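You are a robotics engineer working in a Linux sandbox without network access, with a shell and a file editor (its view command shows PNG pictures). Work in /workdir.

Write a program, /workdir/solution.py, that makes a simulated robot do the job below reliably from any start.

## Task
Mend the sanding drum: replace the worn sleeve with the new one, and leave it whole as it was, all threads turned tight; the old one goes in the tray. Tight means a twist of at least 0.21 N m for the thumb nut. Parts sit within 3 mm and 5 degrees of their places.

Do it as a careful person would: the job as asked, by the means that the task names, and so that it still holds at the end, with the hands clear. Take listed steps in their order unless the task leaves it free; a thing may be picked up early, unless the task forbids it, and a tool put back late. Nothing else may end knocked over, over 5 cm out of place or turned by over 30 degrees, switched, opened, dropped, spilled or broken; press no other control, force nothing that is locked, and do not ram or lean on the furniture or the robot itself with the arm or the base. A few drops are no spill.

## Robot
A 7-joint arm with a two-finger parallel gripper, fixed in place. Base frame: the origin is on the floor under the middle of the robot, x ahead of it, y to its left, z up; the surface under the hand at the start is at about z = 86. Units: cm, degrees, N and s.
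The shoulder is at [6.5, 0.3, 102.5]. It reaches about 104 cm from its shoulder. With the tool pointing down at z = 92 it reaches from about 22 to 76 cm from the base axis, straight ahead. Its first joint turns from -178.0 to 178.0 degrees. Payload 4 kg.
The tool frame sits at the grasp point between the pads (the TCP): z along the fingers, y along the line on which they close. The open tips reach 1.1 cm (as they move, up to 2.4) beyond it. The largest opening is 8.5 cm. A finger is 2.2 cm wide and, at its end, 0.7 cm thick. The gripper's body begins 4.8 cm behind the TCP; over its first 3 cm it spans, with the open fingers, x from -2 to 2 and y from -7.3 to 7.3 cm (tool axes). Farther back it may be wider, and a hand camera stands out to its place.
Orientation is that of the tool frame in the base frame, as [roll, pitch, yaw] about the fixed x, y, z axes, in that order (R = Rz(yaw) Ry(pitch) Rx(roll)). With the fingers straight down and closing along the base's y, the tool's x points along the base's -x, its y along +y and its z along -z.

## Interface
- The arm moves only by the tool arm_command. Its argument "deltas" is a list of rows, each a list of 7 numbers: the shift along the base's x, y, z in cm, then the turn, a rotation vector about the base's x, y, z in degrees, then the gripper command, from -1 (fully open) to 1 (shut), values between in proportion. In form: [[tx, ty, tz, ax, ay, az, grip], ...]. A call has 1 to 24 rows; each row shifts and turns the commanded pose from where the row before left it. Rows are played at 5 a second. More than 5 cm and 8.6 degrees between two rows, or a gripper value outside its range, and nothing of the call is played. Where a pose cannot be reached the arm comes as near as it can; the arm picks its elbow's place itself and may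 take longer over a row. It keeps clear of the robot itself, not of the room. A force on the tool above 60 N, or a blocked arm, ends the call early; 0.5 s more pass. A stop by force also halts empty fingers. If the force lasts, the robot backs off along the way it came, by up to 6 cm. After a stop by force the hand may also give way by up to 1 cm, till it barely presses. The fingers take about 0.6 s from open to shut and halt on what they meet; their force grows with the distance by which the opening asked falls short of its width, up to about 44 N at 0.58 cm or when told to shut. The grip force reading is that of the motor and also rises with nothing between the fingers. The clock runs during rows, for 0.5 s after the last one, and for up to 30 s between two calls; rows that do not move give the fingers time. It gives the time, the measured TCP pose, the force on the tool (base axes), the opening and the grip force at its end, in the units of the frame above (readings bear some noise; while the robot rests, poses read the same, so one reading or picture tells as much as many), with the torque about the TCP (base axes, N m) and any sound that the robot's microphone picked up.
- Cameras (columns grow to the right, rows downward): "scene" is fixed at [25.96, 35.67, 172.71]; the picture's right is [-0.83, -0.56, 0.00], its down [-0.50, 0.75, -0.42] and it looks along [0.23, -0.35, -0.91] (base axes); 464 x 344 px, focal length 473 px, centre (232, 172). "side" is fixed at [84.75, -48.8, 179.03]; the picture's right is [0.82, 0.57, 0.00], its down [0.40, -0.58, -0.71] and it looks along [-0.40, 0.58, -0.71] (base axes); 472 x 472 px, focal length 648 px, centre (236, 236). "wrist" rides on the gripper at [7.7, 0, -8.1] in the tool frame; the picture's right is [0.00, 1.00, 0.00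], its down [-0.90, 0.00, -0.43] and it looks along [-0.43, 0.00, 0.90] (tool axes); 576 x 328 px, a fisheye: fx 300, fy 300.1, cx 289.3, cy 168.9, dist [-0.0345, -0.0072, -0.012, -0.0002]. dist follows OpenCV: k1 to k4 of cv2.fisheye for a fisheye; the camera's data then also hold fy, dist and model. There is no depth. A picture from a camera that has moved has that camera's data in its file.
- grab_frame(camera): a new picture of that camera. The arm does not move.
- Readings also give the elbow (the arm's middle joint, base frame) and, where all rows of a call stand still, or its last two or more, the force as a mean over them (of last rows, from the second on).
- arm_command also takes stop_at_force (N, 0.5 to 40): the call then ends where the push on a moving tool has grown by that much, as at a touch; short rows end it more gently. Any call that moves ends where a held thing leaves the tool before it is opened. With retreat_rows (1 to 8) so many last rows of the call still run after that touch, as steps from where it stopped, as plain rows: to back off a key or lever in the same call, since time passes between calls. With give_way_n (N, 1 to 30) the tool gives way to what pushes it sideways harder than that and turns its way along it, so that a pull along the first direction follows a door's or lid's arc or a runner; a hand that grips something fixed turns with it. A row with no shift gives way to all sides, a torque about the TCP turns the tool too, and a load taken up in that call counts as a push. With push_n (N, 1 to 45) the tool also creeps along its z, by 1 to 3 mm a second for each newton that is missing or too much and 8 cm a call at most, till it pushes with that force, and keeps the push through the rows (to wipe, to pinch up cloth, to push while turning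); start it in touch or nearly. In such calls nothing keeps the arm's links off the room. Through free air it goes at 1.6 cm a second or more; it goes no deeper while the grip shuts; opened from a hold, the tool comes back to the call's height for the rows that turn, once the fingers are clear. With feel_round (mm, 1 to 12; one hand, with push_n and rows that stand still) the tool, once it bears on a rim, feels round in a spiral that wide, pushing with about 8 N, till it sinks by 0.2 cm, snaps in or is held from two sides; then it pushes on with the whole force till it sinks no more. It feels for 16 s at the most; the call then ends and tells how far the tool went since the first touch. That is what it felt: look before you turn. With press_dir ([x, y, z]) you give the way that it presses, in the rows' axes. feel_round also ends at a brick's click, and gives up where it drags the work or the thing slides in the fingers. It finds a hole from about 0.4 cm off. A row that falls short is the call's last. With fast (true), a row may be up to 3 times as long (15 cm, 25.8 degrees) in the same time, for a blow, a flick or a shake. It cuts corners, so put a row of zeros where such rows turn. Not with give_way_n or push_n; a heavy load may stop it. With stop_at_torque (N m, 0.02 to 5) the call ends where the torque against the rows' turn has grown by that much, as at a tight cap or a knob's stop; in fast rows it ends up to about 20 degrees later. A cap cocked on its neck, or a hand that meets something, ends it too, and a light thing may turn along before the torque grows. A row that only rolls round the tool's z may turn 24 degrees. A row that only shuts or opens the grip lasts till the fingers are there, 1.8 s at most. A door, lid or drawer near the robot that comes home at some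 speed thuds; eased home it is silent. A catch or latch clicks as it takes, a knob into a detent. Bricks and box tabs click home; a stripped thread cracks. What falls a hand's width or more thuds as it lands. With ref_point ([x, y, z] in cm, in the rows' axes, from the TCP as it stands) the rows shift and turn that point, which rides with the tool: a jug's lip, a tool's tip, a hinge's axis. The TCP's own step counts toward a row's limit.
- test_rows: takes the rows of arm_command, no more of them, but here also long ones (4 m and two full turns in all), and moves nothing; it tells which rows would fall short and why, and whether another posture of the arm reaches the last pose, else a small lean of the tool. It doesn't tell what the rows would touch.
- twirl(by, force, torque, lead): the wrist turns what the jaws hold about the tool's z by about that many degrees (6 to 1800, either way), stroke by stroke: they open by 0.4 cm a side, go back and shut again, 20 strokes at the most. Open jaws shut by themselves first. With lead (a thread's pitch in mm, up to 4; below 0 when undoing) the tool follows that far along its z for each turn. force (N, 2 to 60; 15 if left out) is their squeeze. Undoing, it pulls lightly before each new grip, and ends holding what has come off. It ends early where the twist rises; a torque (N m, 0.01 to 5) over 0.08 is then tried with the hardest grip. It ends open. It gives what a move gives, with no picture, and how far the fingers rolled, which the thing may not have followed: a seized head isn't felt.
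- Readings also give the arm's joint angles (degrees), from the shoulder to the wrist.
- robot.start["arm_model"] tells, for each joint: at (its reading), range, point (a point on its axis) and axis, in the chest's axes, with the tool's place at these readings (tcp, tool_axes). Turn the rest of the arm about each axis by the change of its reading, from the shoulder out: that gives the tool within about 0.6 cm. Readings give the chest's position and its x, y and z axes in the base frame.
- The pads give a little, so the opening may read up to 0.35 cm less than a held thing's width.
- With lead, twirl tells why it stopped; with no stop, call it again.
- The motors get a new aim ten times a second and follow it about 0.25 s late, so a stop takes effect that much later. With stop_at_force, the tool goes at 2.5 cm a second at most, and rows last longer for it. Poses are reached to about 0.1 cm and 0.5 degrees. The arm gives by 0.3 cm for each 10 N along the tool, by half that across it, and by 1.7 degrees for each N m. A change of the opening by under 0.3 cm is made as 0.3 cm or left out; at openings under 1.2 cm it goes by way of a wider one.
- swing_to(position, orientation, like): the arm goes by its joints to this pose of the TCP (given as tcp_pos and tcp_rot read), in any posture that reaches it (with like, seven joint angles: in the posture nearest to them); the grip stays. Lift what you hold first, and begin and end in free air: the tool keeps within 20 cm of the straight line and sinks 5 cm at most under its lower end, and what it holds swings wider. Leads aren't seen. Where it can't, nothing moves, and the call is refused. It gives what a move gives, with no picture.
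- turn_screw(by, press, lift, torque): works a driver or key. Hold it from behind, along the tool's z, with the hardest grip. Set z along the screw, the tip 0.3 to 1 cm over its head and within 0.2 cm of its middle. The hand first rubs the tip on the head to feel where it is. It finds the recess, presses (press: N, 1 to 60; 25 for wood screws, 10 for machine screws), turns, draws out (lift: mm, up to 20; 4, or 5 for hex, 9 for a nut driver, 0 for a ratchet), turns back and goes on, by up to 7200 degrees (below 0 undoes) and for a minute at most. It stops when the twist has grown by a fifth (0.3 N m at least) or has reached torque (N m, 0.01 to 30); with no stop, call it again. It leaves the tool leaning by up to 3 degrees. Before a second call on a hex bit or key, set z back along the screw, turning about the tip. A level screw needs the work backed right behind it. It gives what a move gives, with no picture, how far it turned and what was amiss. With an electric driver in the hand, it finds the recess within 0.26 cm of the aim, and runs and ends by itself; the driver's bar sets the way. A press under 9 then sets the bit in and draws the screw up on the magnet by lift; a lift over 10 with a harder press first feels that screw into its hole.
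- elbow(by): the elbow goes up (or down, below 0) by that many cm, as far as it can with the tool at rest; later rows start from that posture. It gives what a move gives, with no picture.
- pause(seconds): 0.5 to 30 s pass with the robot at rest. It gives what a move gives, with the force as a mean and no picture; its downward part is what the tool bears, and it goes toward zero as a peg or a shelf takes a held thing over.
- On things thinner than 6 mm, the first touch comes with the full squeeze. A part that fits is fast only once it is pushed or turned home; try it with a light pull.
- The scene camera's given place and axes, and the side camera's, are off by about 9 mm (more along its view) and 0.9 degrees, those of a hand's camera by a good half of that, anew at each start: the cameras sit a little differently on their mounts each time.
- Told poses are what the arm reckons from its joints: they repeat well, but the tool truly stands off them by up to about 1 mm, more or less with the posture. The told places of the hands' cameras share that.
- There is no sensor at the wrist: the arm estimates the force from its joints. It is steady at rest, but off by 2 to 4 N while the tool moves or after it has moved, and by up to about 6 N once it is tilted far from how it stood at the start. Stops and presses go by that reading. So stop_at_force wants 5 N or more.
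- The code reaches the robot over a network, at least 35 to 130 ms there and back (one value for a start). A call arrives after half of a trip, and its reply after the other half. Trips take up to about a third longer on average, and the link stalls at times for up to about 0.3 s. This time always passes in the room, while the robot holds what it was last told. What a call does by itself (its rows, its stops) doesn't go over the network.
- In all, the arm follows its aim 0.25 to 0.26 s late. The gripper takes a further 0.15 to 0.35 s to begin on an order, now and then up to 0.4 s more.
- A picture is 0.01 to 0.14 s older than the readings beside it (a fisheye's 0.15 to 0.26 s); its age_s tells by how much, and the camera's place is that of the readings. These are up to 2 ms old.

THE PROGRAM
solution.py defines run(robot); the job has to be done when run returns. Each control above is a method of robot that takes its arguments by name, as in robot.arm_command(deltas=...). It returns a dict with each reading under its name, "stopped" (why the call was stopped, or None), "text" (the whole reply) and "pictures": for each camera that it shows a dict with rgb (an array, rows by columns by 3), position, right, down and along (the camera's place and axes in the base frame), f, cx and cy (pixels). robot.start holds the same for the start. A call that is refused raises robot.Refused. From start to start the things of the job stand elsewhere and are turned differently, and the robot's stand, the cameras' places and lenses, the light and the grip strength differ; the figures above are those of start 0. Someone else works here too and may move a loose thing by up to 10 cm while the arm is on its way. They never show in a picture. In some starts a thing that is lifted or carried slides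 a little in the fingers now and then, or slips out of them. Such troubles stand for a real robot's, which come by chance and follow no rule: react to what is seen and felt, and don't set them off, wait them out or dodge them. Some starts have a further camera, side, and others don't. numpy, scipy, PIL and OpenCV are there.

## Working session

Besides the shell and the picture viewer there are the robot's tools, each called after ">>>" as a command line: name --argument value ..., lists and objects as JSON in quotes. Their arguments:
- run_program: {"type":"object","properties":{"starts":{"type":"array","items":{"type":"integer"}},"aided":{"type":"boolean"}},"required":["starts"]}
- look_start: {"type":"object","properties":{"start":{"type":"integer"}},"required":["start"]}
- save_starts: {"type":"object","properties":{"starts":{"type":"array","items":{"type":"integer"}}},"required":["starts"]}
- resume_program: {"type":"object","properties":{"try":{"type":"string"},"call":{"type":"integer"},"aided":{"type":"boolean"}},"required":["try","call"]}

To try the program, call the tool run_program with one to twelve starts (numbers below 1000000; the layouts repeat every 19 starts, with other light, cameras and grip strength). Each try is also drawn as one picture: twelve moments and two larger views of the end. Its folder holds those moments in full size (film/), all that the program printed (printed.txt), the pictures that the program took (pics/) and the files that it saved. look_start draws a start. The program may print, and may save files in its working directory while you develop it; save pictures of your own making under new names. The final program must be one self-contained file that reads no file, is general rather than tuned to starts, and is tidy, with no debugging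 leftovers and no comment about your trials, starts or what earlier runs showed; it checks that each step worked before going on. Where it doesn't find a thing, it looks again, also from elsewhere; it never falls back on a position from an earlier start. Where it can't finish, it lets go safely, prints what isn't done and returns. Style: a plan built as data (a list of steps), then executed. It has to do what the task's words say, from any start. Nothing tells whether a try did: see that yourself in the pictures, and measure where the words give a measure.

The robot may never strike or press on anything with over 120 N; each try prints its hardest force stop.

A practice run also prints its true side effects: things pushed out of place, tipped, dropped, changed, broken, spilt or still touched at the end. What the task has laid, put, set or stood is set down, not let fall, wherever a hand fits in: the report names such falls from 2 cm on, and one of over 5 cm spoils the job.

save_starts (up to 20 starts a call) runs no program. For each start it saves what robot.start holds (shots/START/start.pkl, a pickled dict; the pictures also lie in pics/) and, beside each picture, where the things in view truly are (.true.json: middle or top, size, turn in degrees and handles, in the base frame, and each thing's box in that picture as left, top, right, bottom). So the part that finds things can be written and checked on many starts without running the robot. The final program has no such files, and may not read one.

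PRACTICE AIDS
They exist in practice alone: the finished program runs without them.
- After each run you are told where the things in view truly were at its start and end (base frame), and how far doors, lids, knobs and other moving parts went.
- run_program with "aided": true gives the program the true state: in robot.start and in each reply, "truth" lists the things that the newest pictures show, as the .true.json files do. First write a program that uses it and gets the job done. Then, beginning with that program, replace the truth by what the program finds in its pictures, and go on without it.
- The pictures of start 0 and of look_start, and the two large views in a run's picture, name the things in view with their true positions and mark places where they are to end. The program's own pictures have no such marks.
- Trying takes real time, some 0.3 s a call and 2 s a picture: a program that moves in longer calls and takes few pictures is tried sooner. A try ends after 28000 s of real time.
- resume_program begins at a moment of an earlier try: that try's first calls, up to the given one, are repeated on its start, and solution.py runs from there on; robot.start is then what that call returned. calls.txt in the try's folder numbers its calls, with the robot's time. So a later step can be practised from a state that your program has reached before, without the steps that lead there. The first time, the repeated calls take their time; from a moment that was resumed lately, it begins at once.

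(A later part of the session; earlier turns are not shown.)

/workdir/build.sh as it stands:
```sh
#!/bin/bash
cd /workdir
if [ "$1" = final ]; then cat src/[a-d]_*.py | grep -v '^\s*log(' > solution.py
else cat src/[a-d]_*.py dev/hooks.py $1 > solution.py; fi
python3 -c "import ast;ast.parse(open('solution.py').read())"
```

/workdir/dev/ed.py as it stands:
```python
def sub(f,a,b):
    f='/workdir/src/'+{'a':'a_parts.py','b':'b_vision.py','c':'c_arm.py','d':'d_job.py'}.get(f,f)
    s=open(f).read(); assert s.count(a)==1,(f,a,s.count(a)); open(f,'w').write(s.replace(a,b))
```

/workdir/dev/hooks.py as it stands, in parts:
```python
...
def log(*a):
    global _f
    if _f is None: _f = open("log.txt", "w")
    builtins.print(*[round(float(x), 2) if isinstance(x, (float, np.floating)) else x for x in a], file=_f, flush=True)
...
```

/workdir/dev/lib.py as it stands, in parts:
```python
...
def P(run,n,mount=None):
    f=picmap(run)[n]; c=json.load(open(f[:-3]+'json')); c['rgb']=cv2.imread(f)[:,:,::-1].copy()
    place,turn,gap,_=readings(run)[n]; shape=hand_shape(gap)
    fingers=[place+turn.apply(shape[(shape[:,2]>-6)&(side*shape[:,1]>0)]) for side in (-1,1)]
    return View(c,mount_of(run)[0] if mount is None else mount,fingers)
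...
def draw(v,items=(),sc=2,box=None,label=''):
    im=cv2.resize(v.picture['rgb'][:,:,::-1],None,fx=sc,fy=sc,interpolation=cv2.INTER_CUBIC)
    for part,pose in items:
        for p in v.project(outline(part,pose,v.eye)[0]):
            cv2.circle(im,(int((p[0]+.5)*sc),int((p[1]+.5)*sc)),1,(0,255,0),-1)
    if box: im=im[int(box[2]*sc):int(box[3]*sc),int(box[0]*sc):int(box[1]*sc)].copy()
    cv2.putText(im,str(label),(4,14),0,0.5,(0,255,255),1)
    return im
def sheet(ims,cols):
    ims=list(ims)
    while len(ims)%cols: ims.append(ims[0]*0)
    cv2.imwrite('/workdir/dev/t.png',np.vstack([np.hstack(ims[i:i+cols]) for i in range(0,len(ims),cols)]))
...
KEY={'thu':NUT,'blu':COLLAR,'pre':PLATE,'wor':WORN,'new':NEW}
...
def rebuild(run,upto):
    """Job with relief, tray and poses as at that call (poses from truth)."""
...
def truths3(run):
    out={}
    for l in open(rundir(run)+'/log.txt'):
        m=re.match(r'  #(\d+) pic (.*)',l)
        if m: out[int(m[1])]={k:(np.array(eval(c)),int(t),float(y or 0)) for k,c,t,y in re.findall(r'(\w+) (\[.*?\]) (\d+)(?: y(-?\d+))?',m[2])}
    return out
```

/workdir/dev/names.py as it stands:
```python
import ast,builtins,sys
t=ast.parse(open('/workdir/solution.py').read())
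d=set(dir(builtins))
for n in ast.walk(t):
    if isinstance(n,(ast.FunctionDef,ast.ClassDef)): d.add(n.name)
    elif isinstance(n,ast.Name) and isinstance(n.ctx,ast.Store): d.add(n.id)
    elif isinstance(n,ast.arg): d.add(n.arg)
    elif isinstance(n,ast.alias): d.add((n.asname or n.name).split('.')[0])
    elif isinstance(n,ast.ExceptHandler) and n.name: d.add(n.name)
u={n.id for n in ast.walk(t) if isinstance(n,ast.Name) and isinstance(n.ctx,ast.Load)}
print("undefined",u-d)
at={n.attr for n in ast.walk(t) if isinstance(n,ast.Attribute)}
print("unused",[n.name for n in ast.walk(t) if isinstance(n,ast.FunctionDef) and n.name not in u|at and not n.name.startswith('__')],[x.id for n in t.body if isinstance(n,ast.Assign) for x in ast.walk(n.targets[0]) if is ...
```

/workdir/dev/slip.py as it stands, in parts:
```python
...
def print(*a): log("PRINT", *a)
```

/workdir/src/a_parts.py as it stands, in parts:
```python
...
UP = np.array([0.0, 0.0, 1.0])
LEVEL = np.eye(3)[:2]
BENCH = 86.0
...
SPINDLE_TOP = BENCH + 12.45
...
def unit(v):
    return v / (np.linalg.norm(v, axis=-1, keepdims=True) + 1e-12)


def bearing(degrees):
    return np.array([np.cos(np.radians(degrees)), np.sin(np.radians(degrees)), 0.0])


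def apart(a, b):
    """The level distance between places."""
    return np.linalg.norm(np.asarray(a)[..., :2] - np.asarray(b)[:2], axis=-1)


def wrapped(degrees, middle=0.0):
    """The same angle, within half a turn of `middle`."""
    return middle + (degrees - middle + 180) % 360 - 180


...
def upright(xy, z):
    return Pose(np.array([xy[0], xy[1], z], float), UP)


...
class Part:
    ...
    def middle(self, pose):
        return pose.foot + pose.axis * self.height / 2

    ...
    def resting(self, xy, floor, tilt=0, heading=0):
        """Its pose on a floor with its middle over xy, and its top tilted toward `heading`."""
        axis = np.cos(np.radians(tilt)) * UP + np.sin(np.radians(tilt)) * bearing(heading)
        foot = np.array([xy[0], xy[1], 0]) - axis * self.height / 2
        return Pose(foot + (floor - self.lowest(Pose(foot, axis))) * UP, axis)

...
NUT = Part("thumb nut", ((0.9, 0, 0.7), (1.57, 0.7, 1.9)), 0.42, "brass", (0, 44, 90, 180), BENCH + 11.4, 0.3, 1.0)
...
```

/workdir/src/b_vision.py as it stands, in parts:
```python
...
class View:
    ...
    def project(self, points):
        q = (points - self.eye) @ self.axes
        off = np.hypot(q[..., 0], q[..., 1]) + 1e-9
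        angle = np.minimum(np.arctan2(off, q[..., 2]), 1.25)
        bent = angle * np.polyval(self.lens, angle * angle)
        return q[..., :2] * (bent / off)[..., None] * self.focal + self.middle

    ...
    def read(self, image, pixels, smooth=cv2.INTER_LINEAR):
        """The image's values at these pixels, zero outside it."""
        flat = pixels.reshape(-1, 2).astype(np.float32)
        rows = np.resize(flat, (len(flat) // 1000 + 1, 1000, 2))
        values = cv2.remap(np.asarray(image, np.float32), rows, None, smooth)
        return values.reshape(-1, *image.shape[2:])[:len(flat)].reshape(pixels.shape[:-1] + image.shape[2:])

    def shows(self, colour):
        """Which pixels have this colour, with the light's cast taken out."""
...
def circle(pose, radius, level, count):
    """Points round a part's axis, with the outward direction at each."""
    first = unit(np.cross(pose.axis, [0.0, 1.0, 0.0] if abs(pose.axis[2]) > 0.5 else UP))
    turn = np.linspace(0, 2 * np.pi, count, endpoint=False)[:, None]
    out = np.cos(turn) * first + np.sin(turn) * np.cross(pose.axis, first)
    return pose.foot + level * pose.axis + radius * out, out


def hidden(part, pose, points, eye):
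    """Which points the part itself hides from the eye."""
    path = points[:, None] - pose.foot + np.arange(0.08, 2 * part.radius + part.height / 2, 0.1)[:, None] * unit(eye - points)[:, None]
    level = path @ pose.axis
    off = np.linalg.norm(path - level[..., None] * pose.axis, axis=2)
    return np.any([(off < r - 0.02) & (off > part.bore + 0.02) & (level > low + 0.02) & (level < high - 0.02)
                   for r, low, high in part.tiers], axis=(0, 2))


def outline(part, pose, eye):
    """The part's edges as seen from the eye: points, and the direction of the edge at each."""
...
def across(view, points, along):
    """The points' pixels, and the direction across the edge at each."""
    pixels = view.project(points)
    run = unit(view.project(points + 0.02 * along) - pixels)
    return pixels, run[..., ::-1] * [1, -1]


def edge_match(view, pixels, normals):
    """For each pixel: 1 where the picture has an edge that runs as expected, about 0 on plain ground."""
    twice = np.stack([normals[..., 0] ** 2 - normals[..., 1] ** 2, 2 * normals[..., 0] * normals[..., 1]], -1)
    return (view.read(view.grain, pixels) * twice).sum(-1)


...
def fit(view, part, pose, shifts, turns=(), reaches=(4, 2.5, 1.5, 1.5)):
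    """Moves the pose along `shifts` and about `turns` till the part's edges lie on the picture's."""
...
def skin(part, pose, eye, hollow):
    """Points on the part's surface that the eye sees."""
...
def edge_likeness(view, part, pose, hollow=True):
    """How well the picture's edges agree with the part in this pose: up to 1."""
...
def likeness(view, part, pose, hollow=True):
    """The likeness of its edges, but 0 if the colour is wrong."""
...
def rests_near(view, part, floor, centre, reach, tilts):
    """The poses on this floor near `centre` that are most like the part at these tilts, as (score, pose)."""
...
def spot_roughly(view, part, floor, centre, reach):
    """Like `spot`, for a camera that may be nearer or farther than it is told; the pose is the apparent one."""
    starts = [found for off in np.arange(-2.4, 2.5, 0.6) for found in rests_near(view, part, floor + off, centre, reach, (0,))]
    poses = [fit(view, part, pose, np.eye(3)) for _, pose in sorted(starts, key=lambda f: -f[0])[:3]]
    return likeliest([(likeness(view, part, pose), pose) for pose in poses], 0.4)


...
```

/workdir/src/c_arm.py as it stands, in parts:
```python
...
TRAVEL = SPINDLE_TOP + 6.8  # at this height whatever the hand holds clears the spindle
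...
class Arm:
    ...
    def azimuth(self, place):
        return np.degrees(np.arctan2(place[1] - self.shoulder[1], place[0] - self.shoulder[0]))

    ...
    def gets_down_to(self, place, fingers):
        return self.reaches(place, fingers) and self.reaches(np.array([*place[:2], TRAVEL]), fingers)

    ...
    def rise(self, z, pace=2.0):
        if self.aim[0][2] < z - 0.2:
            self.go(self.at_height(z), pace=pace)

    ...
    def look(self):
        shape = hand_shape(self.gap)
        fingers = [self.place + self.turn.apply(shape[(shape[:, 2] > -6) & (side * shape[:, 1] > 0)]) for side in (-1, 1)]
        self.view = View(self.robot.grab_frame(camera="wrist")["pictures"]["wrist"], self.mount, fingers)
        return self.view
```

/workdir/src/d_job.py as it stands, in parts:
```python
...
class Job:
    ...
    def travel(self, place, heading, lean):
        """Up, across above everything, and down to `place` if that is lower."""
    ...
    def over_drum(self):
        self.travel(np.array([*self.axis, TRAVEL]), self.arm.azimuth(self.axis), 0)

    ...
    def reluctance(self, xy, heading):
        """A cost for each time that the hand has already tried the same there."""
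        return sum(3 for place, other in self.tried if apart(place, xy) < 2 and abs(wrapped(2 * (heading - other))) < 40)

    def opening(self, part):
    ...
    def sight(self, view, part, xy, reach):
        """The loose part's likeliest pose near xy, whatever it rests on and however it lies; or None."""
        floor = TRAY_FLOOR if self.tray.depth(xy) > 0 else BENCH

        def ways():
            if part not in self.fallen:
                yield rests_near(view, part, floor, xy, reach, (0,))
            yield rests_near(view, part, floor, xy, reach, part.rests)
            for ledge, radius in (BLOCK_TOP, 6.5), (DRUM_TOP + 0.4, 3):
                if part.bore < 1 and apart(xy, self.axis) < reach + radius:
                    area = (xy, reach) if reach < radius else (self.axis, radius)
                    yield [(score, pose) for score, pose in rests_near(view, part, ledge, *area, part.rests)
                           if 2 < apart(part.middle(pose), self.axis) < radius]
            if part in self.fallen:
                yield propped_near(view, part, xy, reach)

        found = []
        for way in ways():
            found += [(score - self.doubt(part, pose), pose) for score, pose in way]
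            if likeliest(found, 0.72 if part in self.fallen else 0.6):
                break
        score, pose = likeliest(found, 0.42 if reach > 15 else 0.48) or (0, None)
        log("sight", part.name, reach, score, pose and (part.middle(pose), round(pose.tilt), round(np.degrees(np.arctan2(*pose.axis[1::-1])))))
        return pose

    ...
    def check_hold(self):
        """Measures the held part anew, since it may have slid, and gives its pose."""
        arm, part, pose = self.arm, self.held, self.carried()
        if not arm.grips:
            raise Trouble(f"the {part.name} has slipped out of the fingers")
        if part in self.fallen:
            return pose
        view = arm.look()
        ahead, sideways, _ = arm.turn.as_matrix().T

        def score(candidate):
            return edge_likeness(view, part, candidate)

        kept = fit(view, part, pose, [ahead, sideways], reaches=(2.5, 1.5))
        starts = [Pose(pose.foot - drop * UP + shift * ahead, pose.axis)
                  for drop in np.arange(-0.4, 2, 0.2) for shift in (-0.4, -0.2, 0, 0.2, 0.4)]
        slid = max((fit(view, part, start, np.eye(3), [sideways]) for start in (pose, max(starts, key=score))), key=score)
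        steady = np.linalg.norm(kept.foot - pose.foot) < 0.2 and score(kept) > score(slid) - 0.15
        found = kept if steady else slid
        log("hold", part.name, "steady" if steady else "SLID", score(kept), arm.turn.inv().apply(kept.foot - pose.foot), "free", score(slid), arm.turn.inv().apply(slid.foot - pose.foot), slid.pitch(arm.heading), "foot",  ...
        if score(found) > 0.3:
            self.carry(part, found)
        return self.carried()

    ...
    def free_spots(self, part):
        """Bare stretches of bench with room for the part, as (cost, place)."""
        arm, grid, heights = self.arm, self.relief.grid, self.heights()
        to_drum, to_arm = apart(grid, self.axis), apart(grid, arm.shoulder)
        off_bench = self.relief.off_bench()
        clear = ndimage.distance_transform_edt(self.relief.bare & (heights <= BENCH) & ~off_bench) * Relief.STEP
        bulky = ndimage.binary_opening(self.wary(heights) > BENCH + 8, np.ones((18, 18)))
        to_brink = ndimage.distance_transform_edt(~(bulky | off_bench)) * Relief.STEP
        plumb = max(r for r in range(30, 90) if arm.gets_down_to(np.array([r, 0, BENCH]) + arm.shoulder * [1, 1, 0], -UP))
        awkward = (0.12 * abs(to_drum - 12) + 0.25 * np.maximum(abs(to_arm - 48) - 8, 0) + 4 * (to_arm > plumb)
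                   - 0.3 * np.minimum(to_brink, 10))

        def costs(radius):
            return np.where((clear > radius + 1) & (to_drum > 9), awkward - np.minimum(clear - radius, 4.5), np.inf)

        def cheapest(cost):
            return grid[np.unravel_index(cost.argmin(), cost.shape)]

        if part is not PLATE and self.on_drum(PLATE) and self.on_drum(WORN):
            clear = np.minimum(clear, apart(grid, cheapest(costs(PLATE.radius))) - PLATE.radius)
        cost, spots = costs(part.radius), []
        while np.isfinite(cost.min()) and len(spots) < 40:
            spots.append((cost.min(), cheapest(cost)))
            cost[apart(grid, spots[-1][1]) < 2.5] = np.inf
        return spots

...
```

```bash
cd /workdir; python3 - <<'E'
import glob,re,numpy as np
for f in sorted(glob.glob('runs/01[5-8]_*/log.txt')):
    last={}; tcp=None
    for l in open(f):
        m=re.match(r'  #(\d+) .* t [\d.]+ (\[.*?\])',l)
        if m: tcp=eval(m[2])
        m=re.match(r'  #(\d+) pic',l)
        if m: n=m[1]; last={k:(eval(c),int(t)) for k,c,t in re.findall(r'(\w+) (\[.*?\]) (\d+)',l)}
        m=re.match(r'sight (\w\w\w).* 1.5 (\S+) None',l)
        if m and m[1] in last and np.hypot(*(np.array(last[m[1]][0])-tcp)[:2])<2: print(f[5:-8],n,m[1],last[m[1]])
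E
cd dev; python3 - <<'E'
from ed import sub
sub('d','''        """The part's pose if it is on the drum, at any height; else None. Ends with the hand above the drum."""
        self.over_drum()
        view = self.arm.look()
        poses = [upright(self.axis, z) for z in np.arange(part.seat - 0.3, SPINDLE_TOP + 0.1, 0.1)]
        scores = [likeness(view, part, pose, hollow=False) for pose in poses]
        z = fit(view, part, poses[np.argmax(scores)], [UP], reaches=(1.5, 1.5)).foot[2]
        log("on drum", part.name, max(scores), z - part.seat)
        if max(scores) < 0.38:
            return None
        return upright(self.axis, part.seat if z - part.seat < (0.3 if part is NUT else 0.5) else z)
''','''        """The part's pose if it is on the drum, at any height; else None. Ends with the hand above the drum."""
        poses = [upright(self.axis, z) for z in np.arange(part.seat - 0.3, SPINDLE_TOP + 0.1, 0.1)]
        for turn in (0, 75, -75):
            self.travel(np.array([*self.axis, TRAVEL]), self.arm.azimuth(self.axis) + turn, 0)
            view = self.arm.look()
            scores = [likeness(view, part, pose, hollow=False) for pose in poses]
            z = fit(view, part, poses[np.argmax(scores)], [UP], reaches=(1.5, 1.5)).foot[2]
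            log("on drum", part.name, max(scores), z - part.seat)
            if max(scores) > (0.58 if part.plain else 0.4):
                return upright(self.axis, part.seat if z - part.seat < (0.3 if part is NUT else 0.5) else z)
        return None
''')
sub('d','''    def over_drum(self):
        self.travel(np.array([*self.axis, TRAVEL]), self.arm.azimuth(self.axis), 0)

''','')
sub('d','''            if guess is None or apart(part.middle(guess), xy) < 1:
                return guess
        return None
''','''            if guess is None:
                self.tried.append((xy, heading))
            if guess is None or apart(part.middle(guess), xy) < 1:
                return guess
        return None
''')
sub('d','''        if part in self.fallen:
            self.tried.append((pose.foot, heading))
        if arm.lower''','''        self.tried.append((pose.foot, heading))
        if arm.lower''')
sub('d','''        arm.rise(arm.place[2] + 1.5, pace=0.7)
''','''        arm.rise(arm.place[2] + 1.5, pace=0.7)
        if part not in self.fallen:
            self.tried.pop()
''')
E
grep -n over_drum ../src/*.py; awk 'length>120{print FILENAME": "FNR": "length}' ../src/*.py | tr '\n' ' '
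```

```text
016_start0 119 thu ([54.7, 22.3, 86.9], 0)
016_start0 129 thu ([54.7, 22.3, 86.9], 0)
016_start0 139 thu ([54.7, 22.3, 86.9], 0)
016_start0 151 thu ([54.7, 22.3, 86.9], 0)
016_start0 171 thu ([54.7, 22.3, 86.9], 0)
016_start0 201 thu ([54.7, 22.3, 86.9], 0)
016_start0 207 thu ([54.7, 22.3, 86.9], 0)
016_start0 213 thu ([54.7, 22.3, 86.9], 0)
016_start0 221 thu ([54.7, 22.3, 86.9], 0)
016_start0 264 thu ([54.7, 22.3, 86.9], 0)
016_start0 410 blu ([55.6, -2.2, 86.5], 180)
016_start0 416 blu ([55.6, -2.2, 86.5], 180)
016_start0 574 pre ([61.6, 1.1, 87.2], 150)
016_start0 584 pre ([61.6, 1.1, 87.2], 150)
016_start0 594 pre ([61.6, 1.1, 87.2], 150)
016_start0 604 pre ([61.6, 1.1, 87.2], 150)
016_start0 616 pre ([61.6, 1.1, 87.2], 150)
016_start1 91 thu ([72.0, 26.4, 86.9], 180)
016_start2 263 pre ([62.6, 9.6, 88.4], 177)
016_start2 269 pre ([62.6, 9.6, 88.4], 177)
016_start2 275 pre ([62.6, 9.6, 88.4], 177)
016_start3 387 pre ([41.8, 13.1, 89.4], 0)
016_start4 94 thu ([68.6, 1.7, 86.9], 0)
016_start4 102 thu ([68.6, 1.7, 86.9], 0)
016_start4 119 thu ([68.6, 1.7, 86.9], 0)
016_start4 150 thu ([68.6, 1.7, 86.9], 0)
016_start4 441 pre ([48.2, 26.9, 86.6], 0)
016_start5 459 pre ([73.2, 5.7, 89.4], 0)
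016_start5 465 pre ([73.2, 5.7, 89.4], 0)
016_start5 475 pre ([74.7, 5.1, 88.4], 45)
016_start5 486 pre ([74.7, 5.1, 88.4], 45)
017_start1 202 new ([72.2, 24.1, 88.5], 0)
017_start1 211 new ([72.2, 24.1, 88.5], 0)
017_start16 346 thu ([53.5, 29.8, 87.6], 90)
017_start8 98 thu ([66.4, 4.4, 87.6], 90)
017_start8 104 thu ([66.4, 4.4, 87.6], 90)
017_start8 112 thu ([66.4, 4.4, 87.6], 90)
017_start8 118 thu ([66.4, 4.4, 87.6], 90)
017_start8 124 thu ([66.4, 4.4, 87.6], 90)
017_start8 130 thu ([66.4, 4.4, 87.6], 90)
017_start8 146 thu ([66.4, 4.4, 87.6], 90)
017_start8 154 thu ([66.4, 4.4, 87.6], 90)
018_start19 277 wor ([63.2, 36.2, 88.8], 90)
018_start19 341 wor ([63.2, 36.2, 88.8], 90)
018_start28 292 wor ([54.7, 13.2, 90.7], 68)
018_start28 329 wor ([54.7, 13.2, 90.7], 68)
018_start28 335 wor ([54.7, 13.2, 90.7], 68)
018_start28 389 wor ([54.7, 13.2, 90.7], 68)
018_start29 282 wor ([54.0, 19.9, 88.5], 180)
018_start29 294 wor ([54.0, 19.9, 88.5], 180)
018_start29 300 wor ([54.0, 19.9, 88.5], 180)
018_start29 306 wor ([54.0, 19.9, 88.5], 180)
018_start29 324 wor ([54.0, 19.9, 88.5], 180)
018_start29 349 wor ([54.0, 19.9, 88.5], 180)
018_start29 357 wor ([54.0, 19.9, 88.5], 180)
018_start29 363 wor ([54.0, 19.9, 88.5], 180)
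018_start29 369 wor ([54.0, 19.9, 88.5], 180)
018_start29 377 wor ([54.0, 19.9, 88.5], 180)
018_start29 407 wor ([54.0, 19.9, 88.5], 180)
018_start29 413 wor ([54.0, 19.9, 88.5], 180)
018_start29 419 wor ([54.0, 19.9, 88.5], 180)
018_start29 425 wor ([54.0, 19.9, 88.5], 180)
018_start29 431 wor ([54.0, 19.9, 88.5], 180)
018_start31 225 wor ([48.8, 9.5, 89.7], 49)
018_start31 231 wor ([48.8, 9.5, 89.7], 49)
../src/b_vision.py: 103: 135 ../src/b_vision.py: 316: 127 ../src/c_arm.py: 209: 122 ../src/d_job.py: 135: 121 ../src/d_job.py: 275: 143 ../src/d_job.py: 396: 122 ../src/d_job.py: 399: 231 ../src/d_job.py: 537: 122 
```

```bash
cd /workdir/dev; cat > t25.py <<'E'
from lib import *
import lib
last=[]; lib.log=lambda *a:last.append(a)
ims=[]
for a in sys.argv[1:]:
    run,n,k=a.split(':'); n=int(n); part=KEY[k]
    job=rebuild(run,40); job.fallen={part}; v=P(run,n); c,t,_=truths3(run)[n][k]
    pose=job.sight(v,part,c[:2]+[.3,.3],1.5)
    print(a,t,'%.2f'%last[-1][3],pose and (part.middle(pose)-c,round(pose.tilt)))
    x,y=v.project(c); r=300*(part.radius+1.5)/np.linalg.norm(v.eye-c)
    im=draw(v,[(part,pose)] if pose else [],sc=3); mk=cv2.resize(v.shows(part.colour),None,fx=3,fy=3)>0.5; im2=im.copy(); im2[mk,0]=220
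    im=np.vstack([cv2.resize(cv2.getRectSubPix(i,(int(6*r),int(6*r)),(3*x,3*y)),(140,140),interpolation=cv2.INTER_AREA) for i in (im,im2)])
    cv2.putText(im,f'{run[1:3]}_{run[9:]} {n} {t}',(2,10),0,0.35,(0,255,255),1); ims.append(im)
sheet(ims,9)
E
python3 t25.py 016_start0:119:thu 016_start0:410:blu 016_start1:91:thu 016_start4:94:thu 016_start4:441:pre 016_start3:387:pre 017_start1:202:new 017_start16:346:thu 017_start8:98:thu
```

```text
016_start0:119:thu 0 0.00 None
016_start0:410:blu 180 0.00 None
016_start1:91:thu 180 0.00 None
016_start4:94:thu 0 0.00 None
016_start4:441:pre 0 0.78 (array([-0.07,  0.02,  0.05]), 0)
016_start3:387:pre 0 0.69 (array([ 0.03, -0.1 ,  0.05]), 0)
017_start1:202:new 0 0.00 None
017_start16:346:thu 90 0.66 (array([ 0.1 , -0.25, -0.29]), 44)
017_start8:98:thu 90 0.00 None
```

View /workdir/dev/t.png

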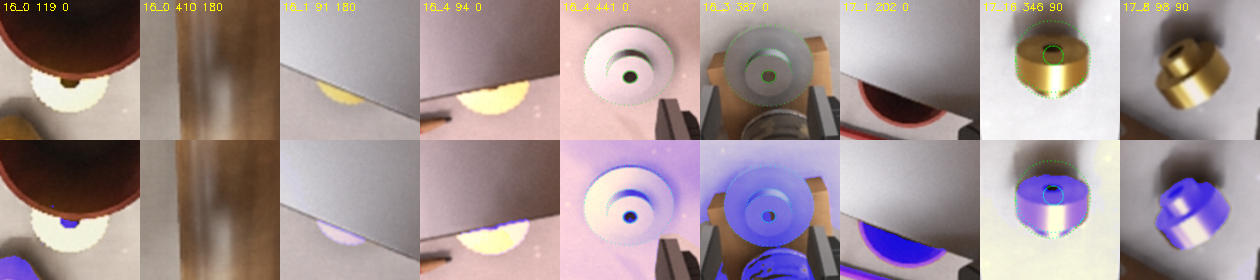

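```bash
cd /workdir/dev; python3 - <<'E'
from lib import *
ims=[]
for run,n in (('017_start8',98),('017_start8',104),('017_start8',112),('017_start16',346)):
    v=P(run,n); c,t,yaw=truths3(run)[n]['thu']
    c=c.copy()
    r=rests_near(v,NUT,BENCH,c[:2]+.3,1.5,(44,90))
    print(run,n,[(round(s,2),round(edge_likeness(v,NUT,p),2),round(p.tilt),round(np.degrees(np.arctan2(*p.axis[1::-1])))) for s,p in r])
    best=max(((edge_likeness(v,NUT,p),h,p) for h in range(0,360,10) for p in [fit(v,NUT,NUT.resting(c,BENCH,90,h),LEVEL,[UP])]),key=lambda f:f[0])
    p=best[2]; px=v.project(skin(NUT,p,v.eye,True))
    print('  best',round(best[0],2),best[1],NUT.middle(p)-c,'col',v.read(v.shows('brass'),px).mean())
    x,y=v.project(c); im=draw(v,sc=4)
    pts,al=outline(NUT,p,v.eye); pix,nor=across(v,pts,al); mt=edge_match(v,pix,nor)
    for q,k in zip(pix,mt): cv2.circle(im,(int((q[0]+.5)*4),int((q[1]+.5)*4)),1,(0,255,0) if k>0.5 else (0,0,255) if k<0.15 else (255,0,0),-1)
    ims.append(cv2.getRectSubPix(im,(300,300),(4*x,4*y)))
sheet(ims,4)
E
```

```text
017_start8 98 [(np.float64(0.35), np.float64(0.39), 44, 39), (np.float64(0.45), np.float64(0.49), 90, 157), (np.float64(0.31), np.float64(0.35), 44, 22), (np.float64(0.35), np.float64(0.39), 44, 39)]
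  best 0.49 150 [ 0.14 -0.   -0.03] col 0.94663376
017_start8 104 [(np.float64(0.43), np.float64(0.47), 44, -79), (np.float64(0.33), np.float64(0.37), 44, 31), (np.float64(0.4), np.float64(0.44), 44, -71), (np.float64(0.45), np.float64(0.49), 44, -71)]
  best 0.47 160 [ 0.12  0.   -0.03] col 0.8148151
017_start8 112 [(np.float64(0.35), np.float64(0.39), 44, 37), (np.float64(0.31), np.float64(0.35), 44, 7), (np.float64(0.32), np.float64(0.36), 44, 7), (np.float64(0.32), np.float64(0.36), 44, 7)]
  best 0.42 150 [ 0.12  0.01 -0.03] col 0.9361295
017_start16 346 [(np.float64(0.62), np.float64(0.66), 90, -58), (np.float64(0.66), np.float64(0.7), 44, -62), (np.float64(0.65), np.float64(0.69), 44, -51), (np.float64(0.62), np.float64(0.66), 90, -58)]
  best 0.66 290 [-0.01 -0.13 -0.03] col 0.92578125
```

View /workdir/dev/t.png

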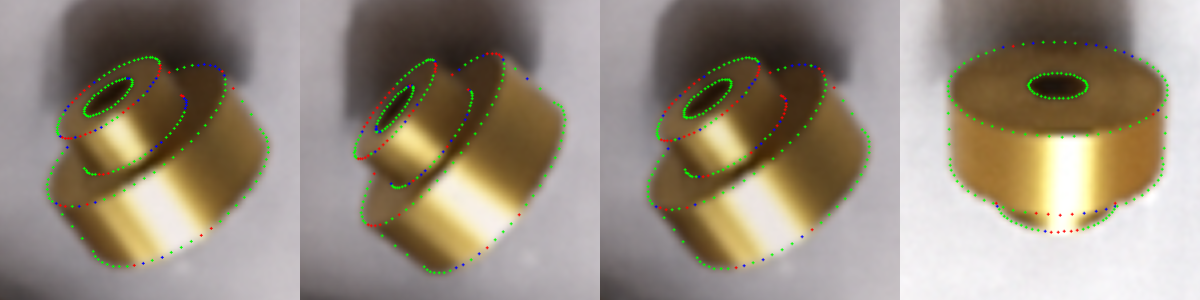

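```bash
cd /workdir/dev; python3 - <<'E'
from ed import sub
sub('d','0.42 if reach > 15 else 0.48','0.42 if reach > 15 or part is NUT else 0.48')
sub('b','''    path = points[:, None] - pose.foot + np.arange(0.08, 2 * part.radius + part.height / 2, 0.1)[:, None] * unit(eye - points)[:, None]
''','''    steps = np.arange(0.08, 2 * part.radius + part.height / 2, 0.1)[:, None]
    path = points[:, None] - pose.foot + steps * unit(eye - points)[:, None]
''')
sub('b','''    starts = [found for off in np.arange(-2.4, 2.5, 0.6) for found in rests_near(view, part, floor + off, centre, reach, (0,))]
''','''    starts = [found for off in np.arange(-2.4, 2.5, 0.6)
              for found in rests_near(view, part, floor + off, centre, reach, (0,))]
''')
sub('c','''        fingers = [self.place + self.turn.apply(shape[(shape[:, 2] > -6) & (side * shape[:, 1] > 0)]) for side in (-1, 1)]
''','''        fingers = [self.place + self.turn.apply(shape[(shape[:, 2] > -6) & (side * shape[:, 1] > 0)])
                   for side in (-1, 1)]
''')
sub('d','''        return sum(3 for place, other in self.tried if apart(place, xy) < 2 and abs(wrapped(2 * (heading - other))) < 40)
''','''        return 3 * sum(apart(place, xy) < 2 and abs(wrapped(2 * (heading - old))) < 40 for place, old in self.tried)
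''')
sub('d','''        slid = max((fit(view, part, start, np.eye(3), [sideways]) for start in (pose, max(starts, key=score))), key=score)
''','''        fits = [fit(view, part, start, np.eye(3), [sideways]) for start in (pose, max(starts, key=score))]
        slid = max(fits, key=score)
''')
sub('d','''        plumb = max(r for r in range(30, 90) if arm.gets_down_to(np.array([r, 0, BENCH]) + arm.shoulder * [1, 1, 0], -UP))
''','''        under_arm = np.array([*arm.shoulder[:2], BENCH])
        plumb = max(r for r in range(30, 90) if arm.gets_down_to(under_arm + r * bearing(0), -UP))
''')
E
cd ..; ./build.sh; python3 dev/names.py
```

```text
undefined set()
unused [] []
```

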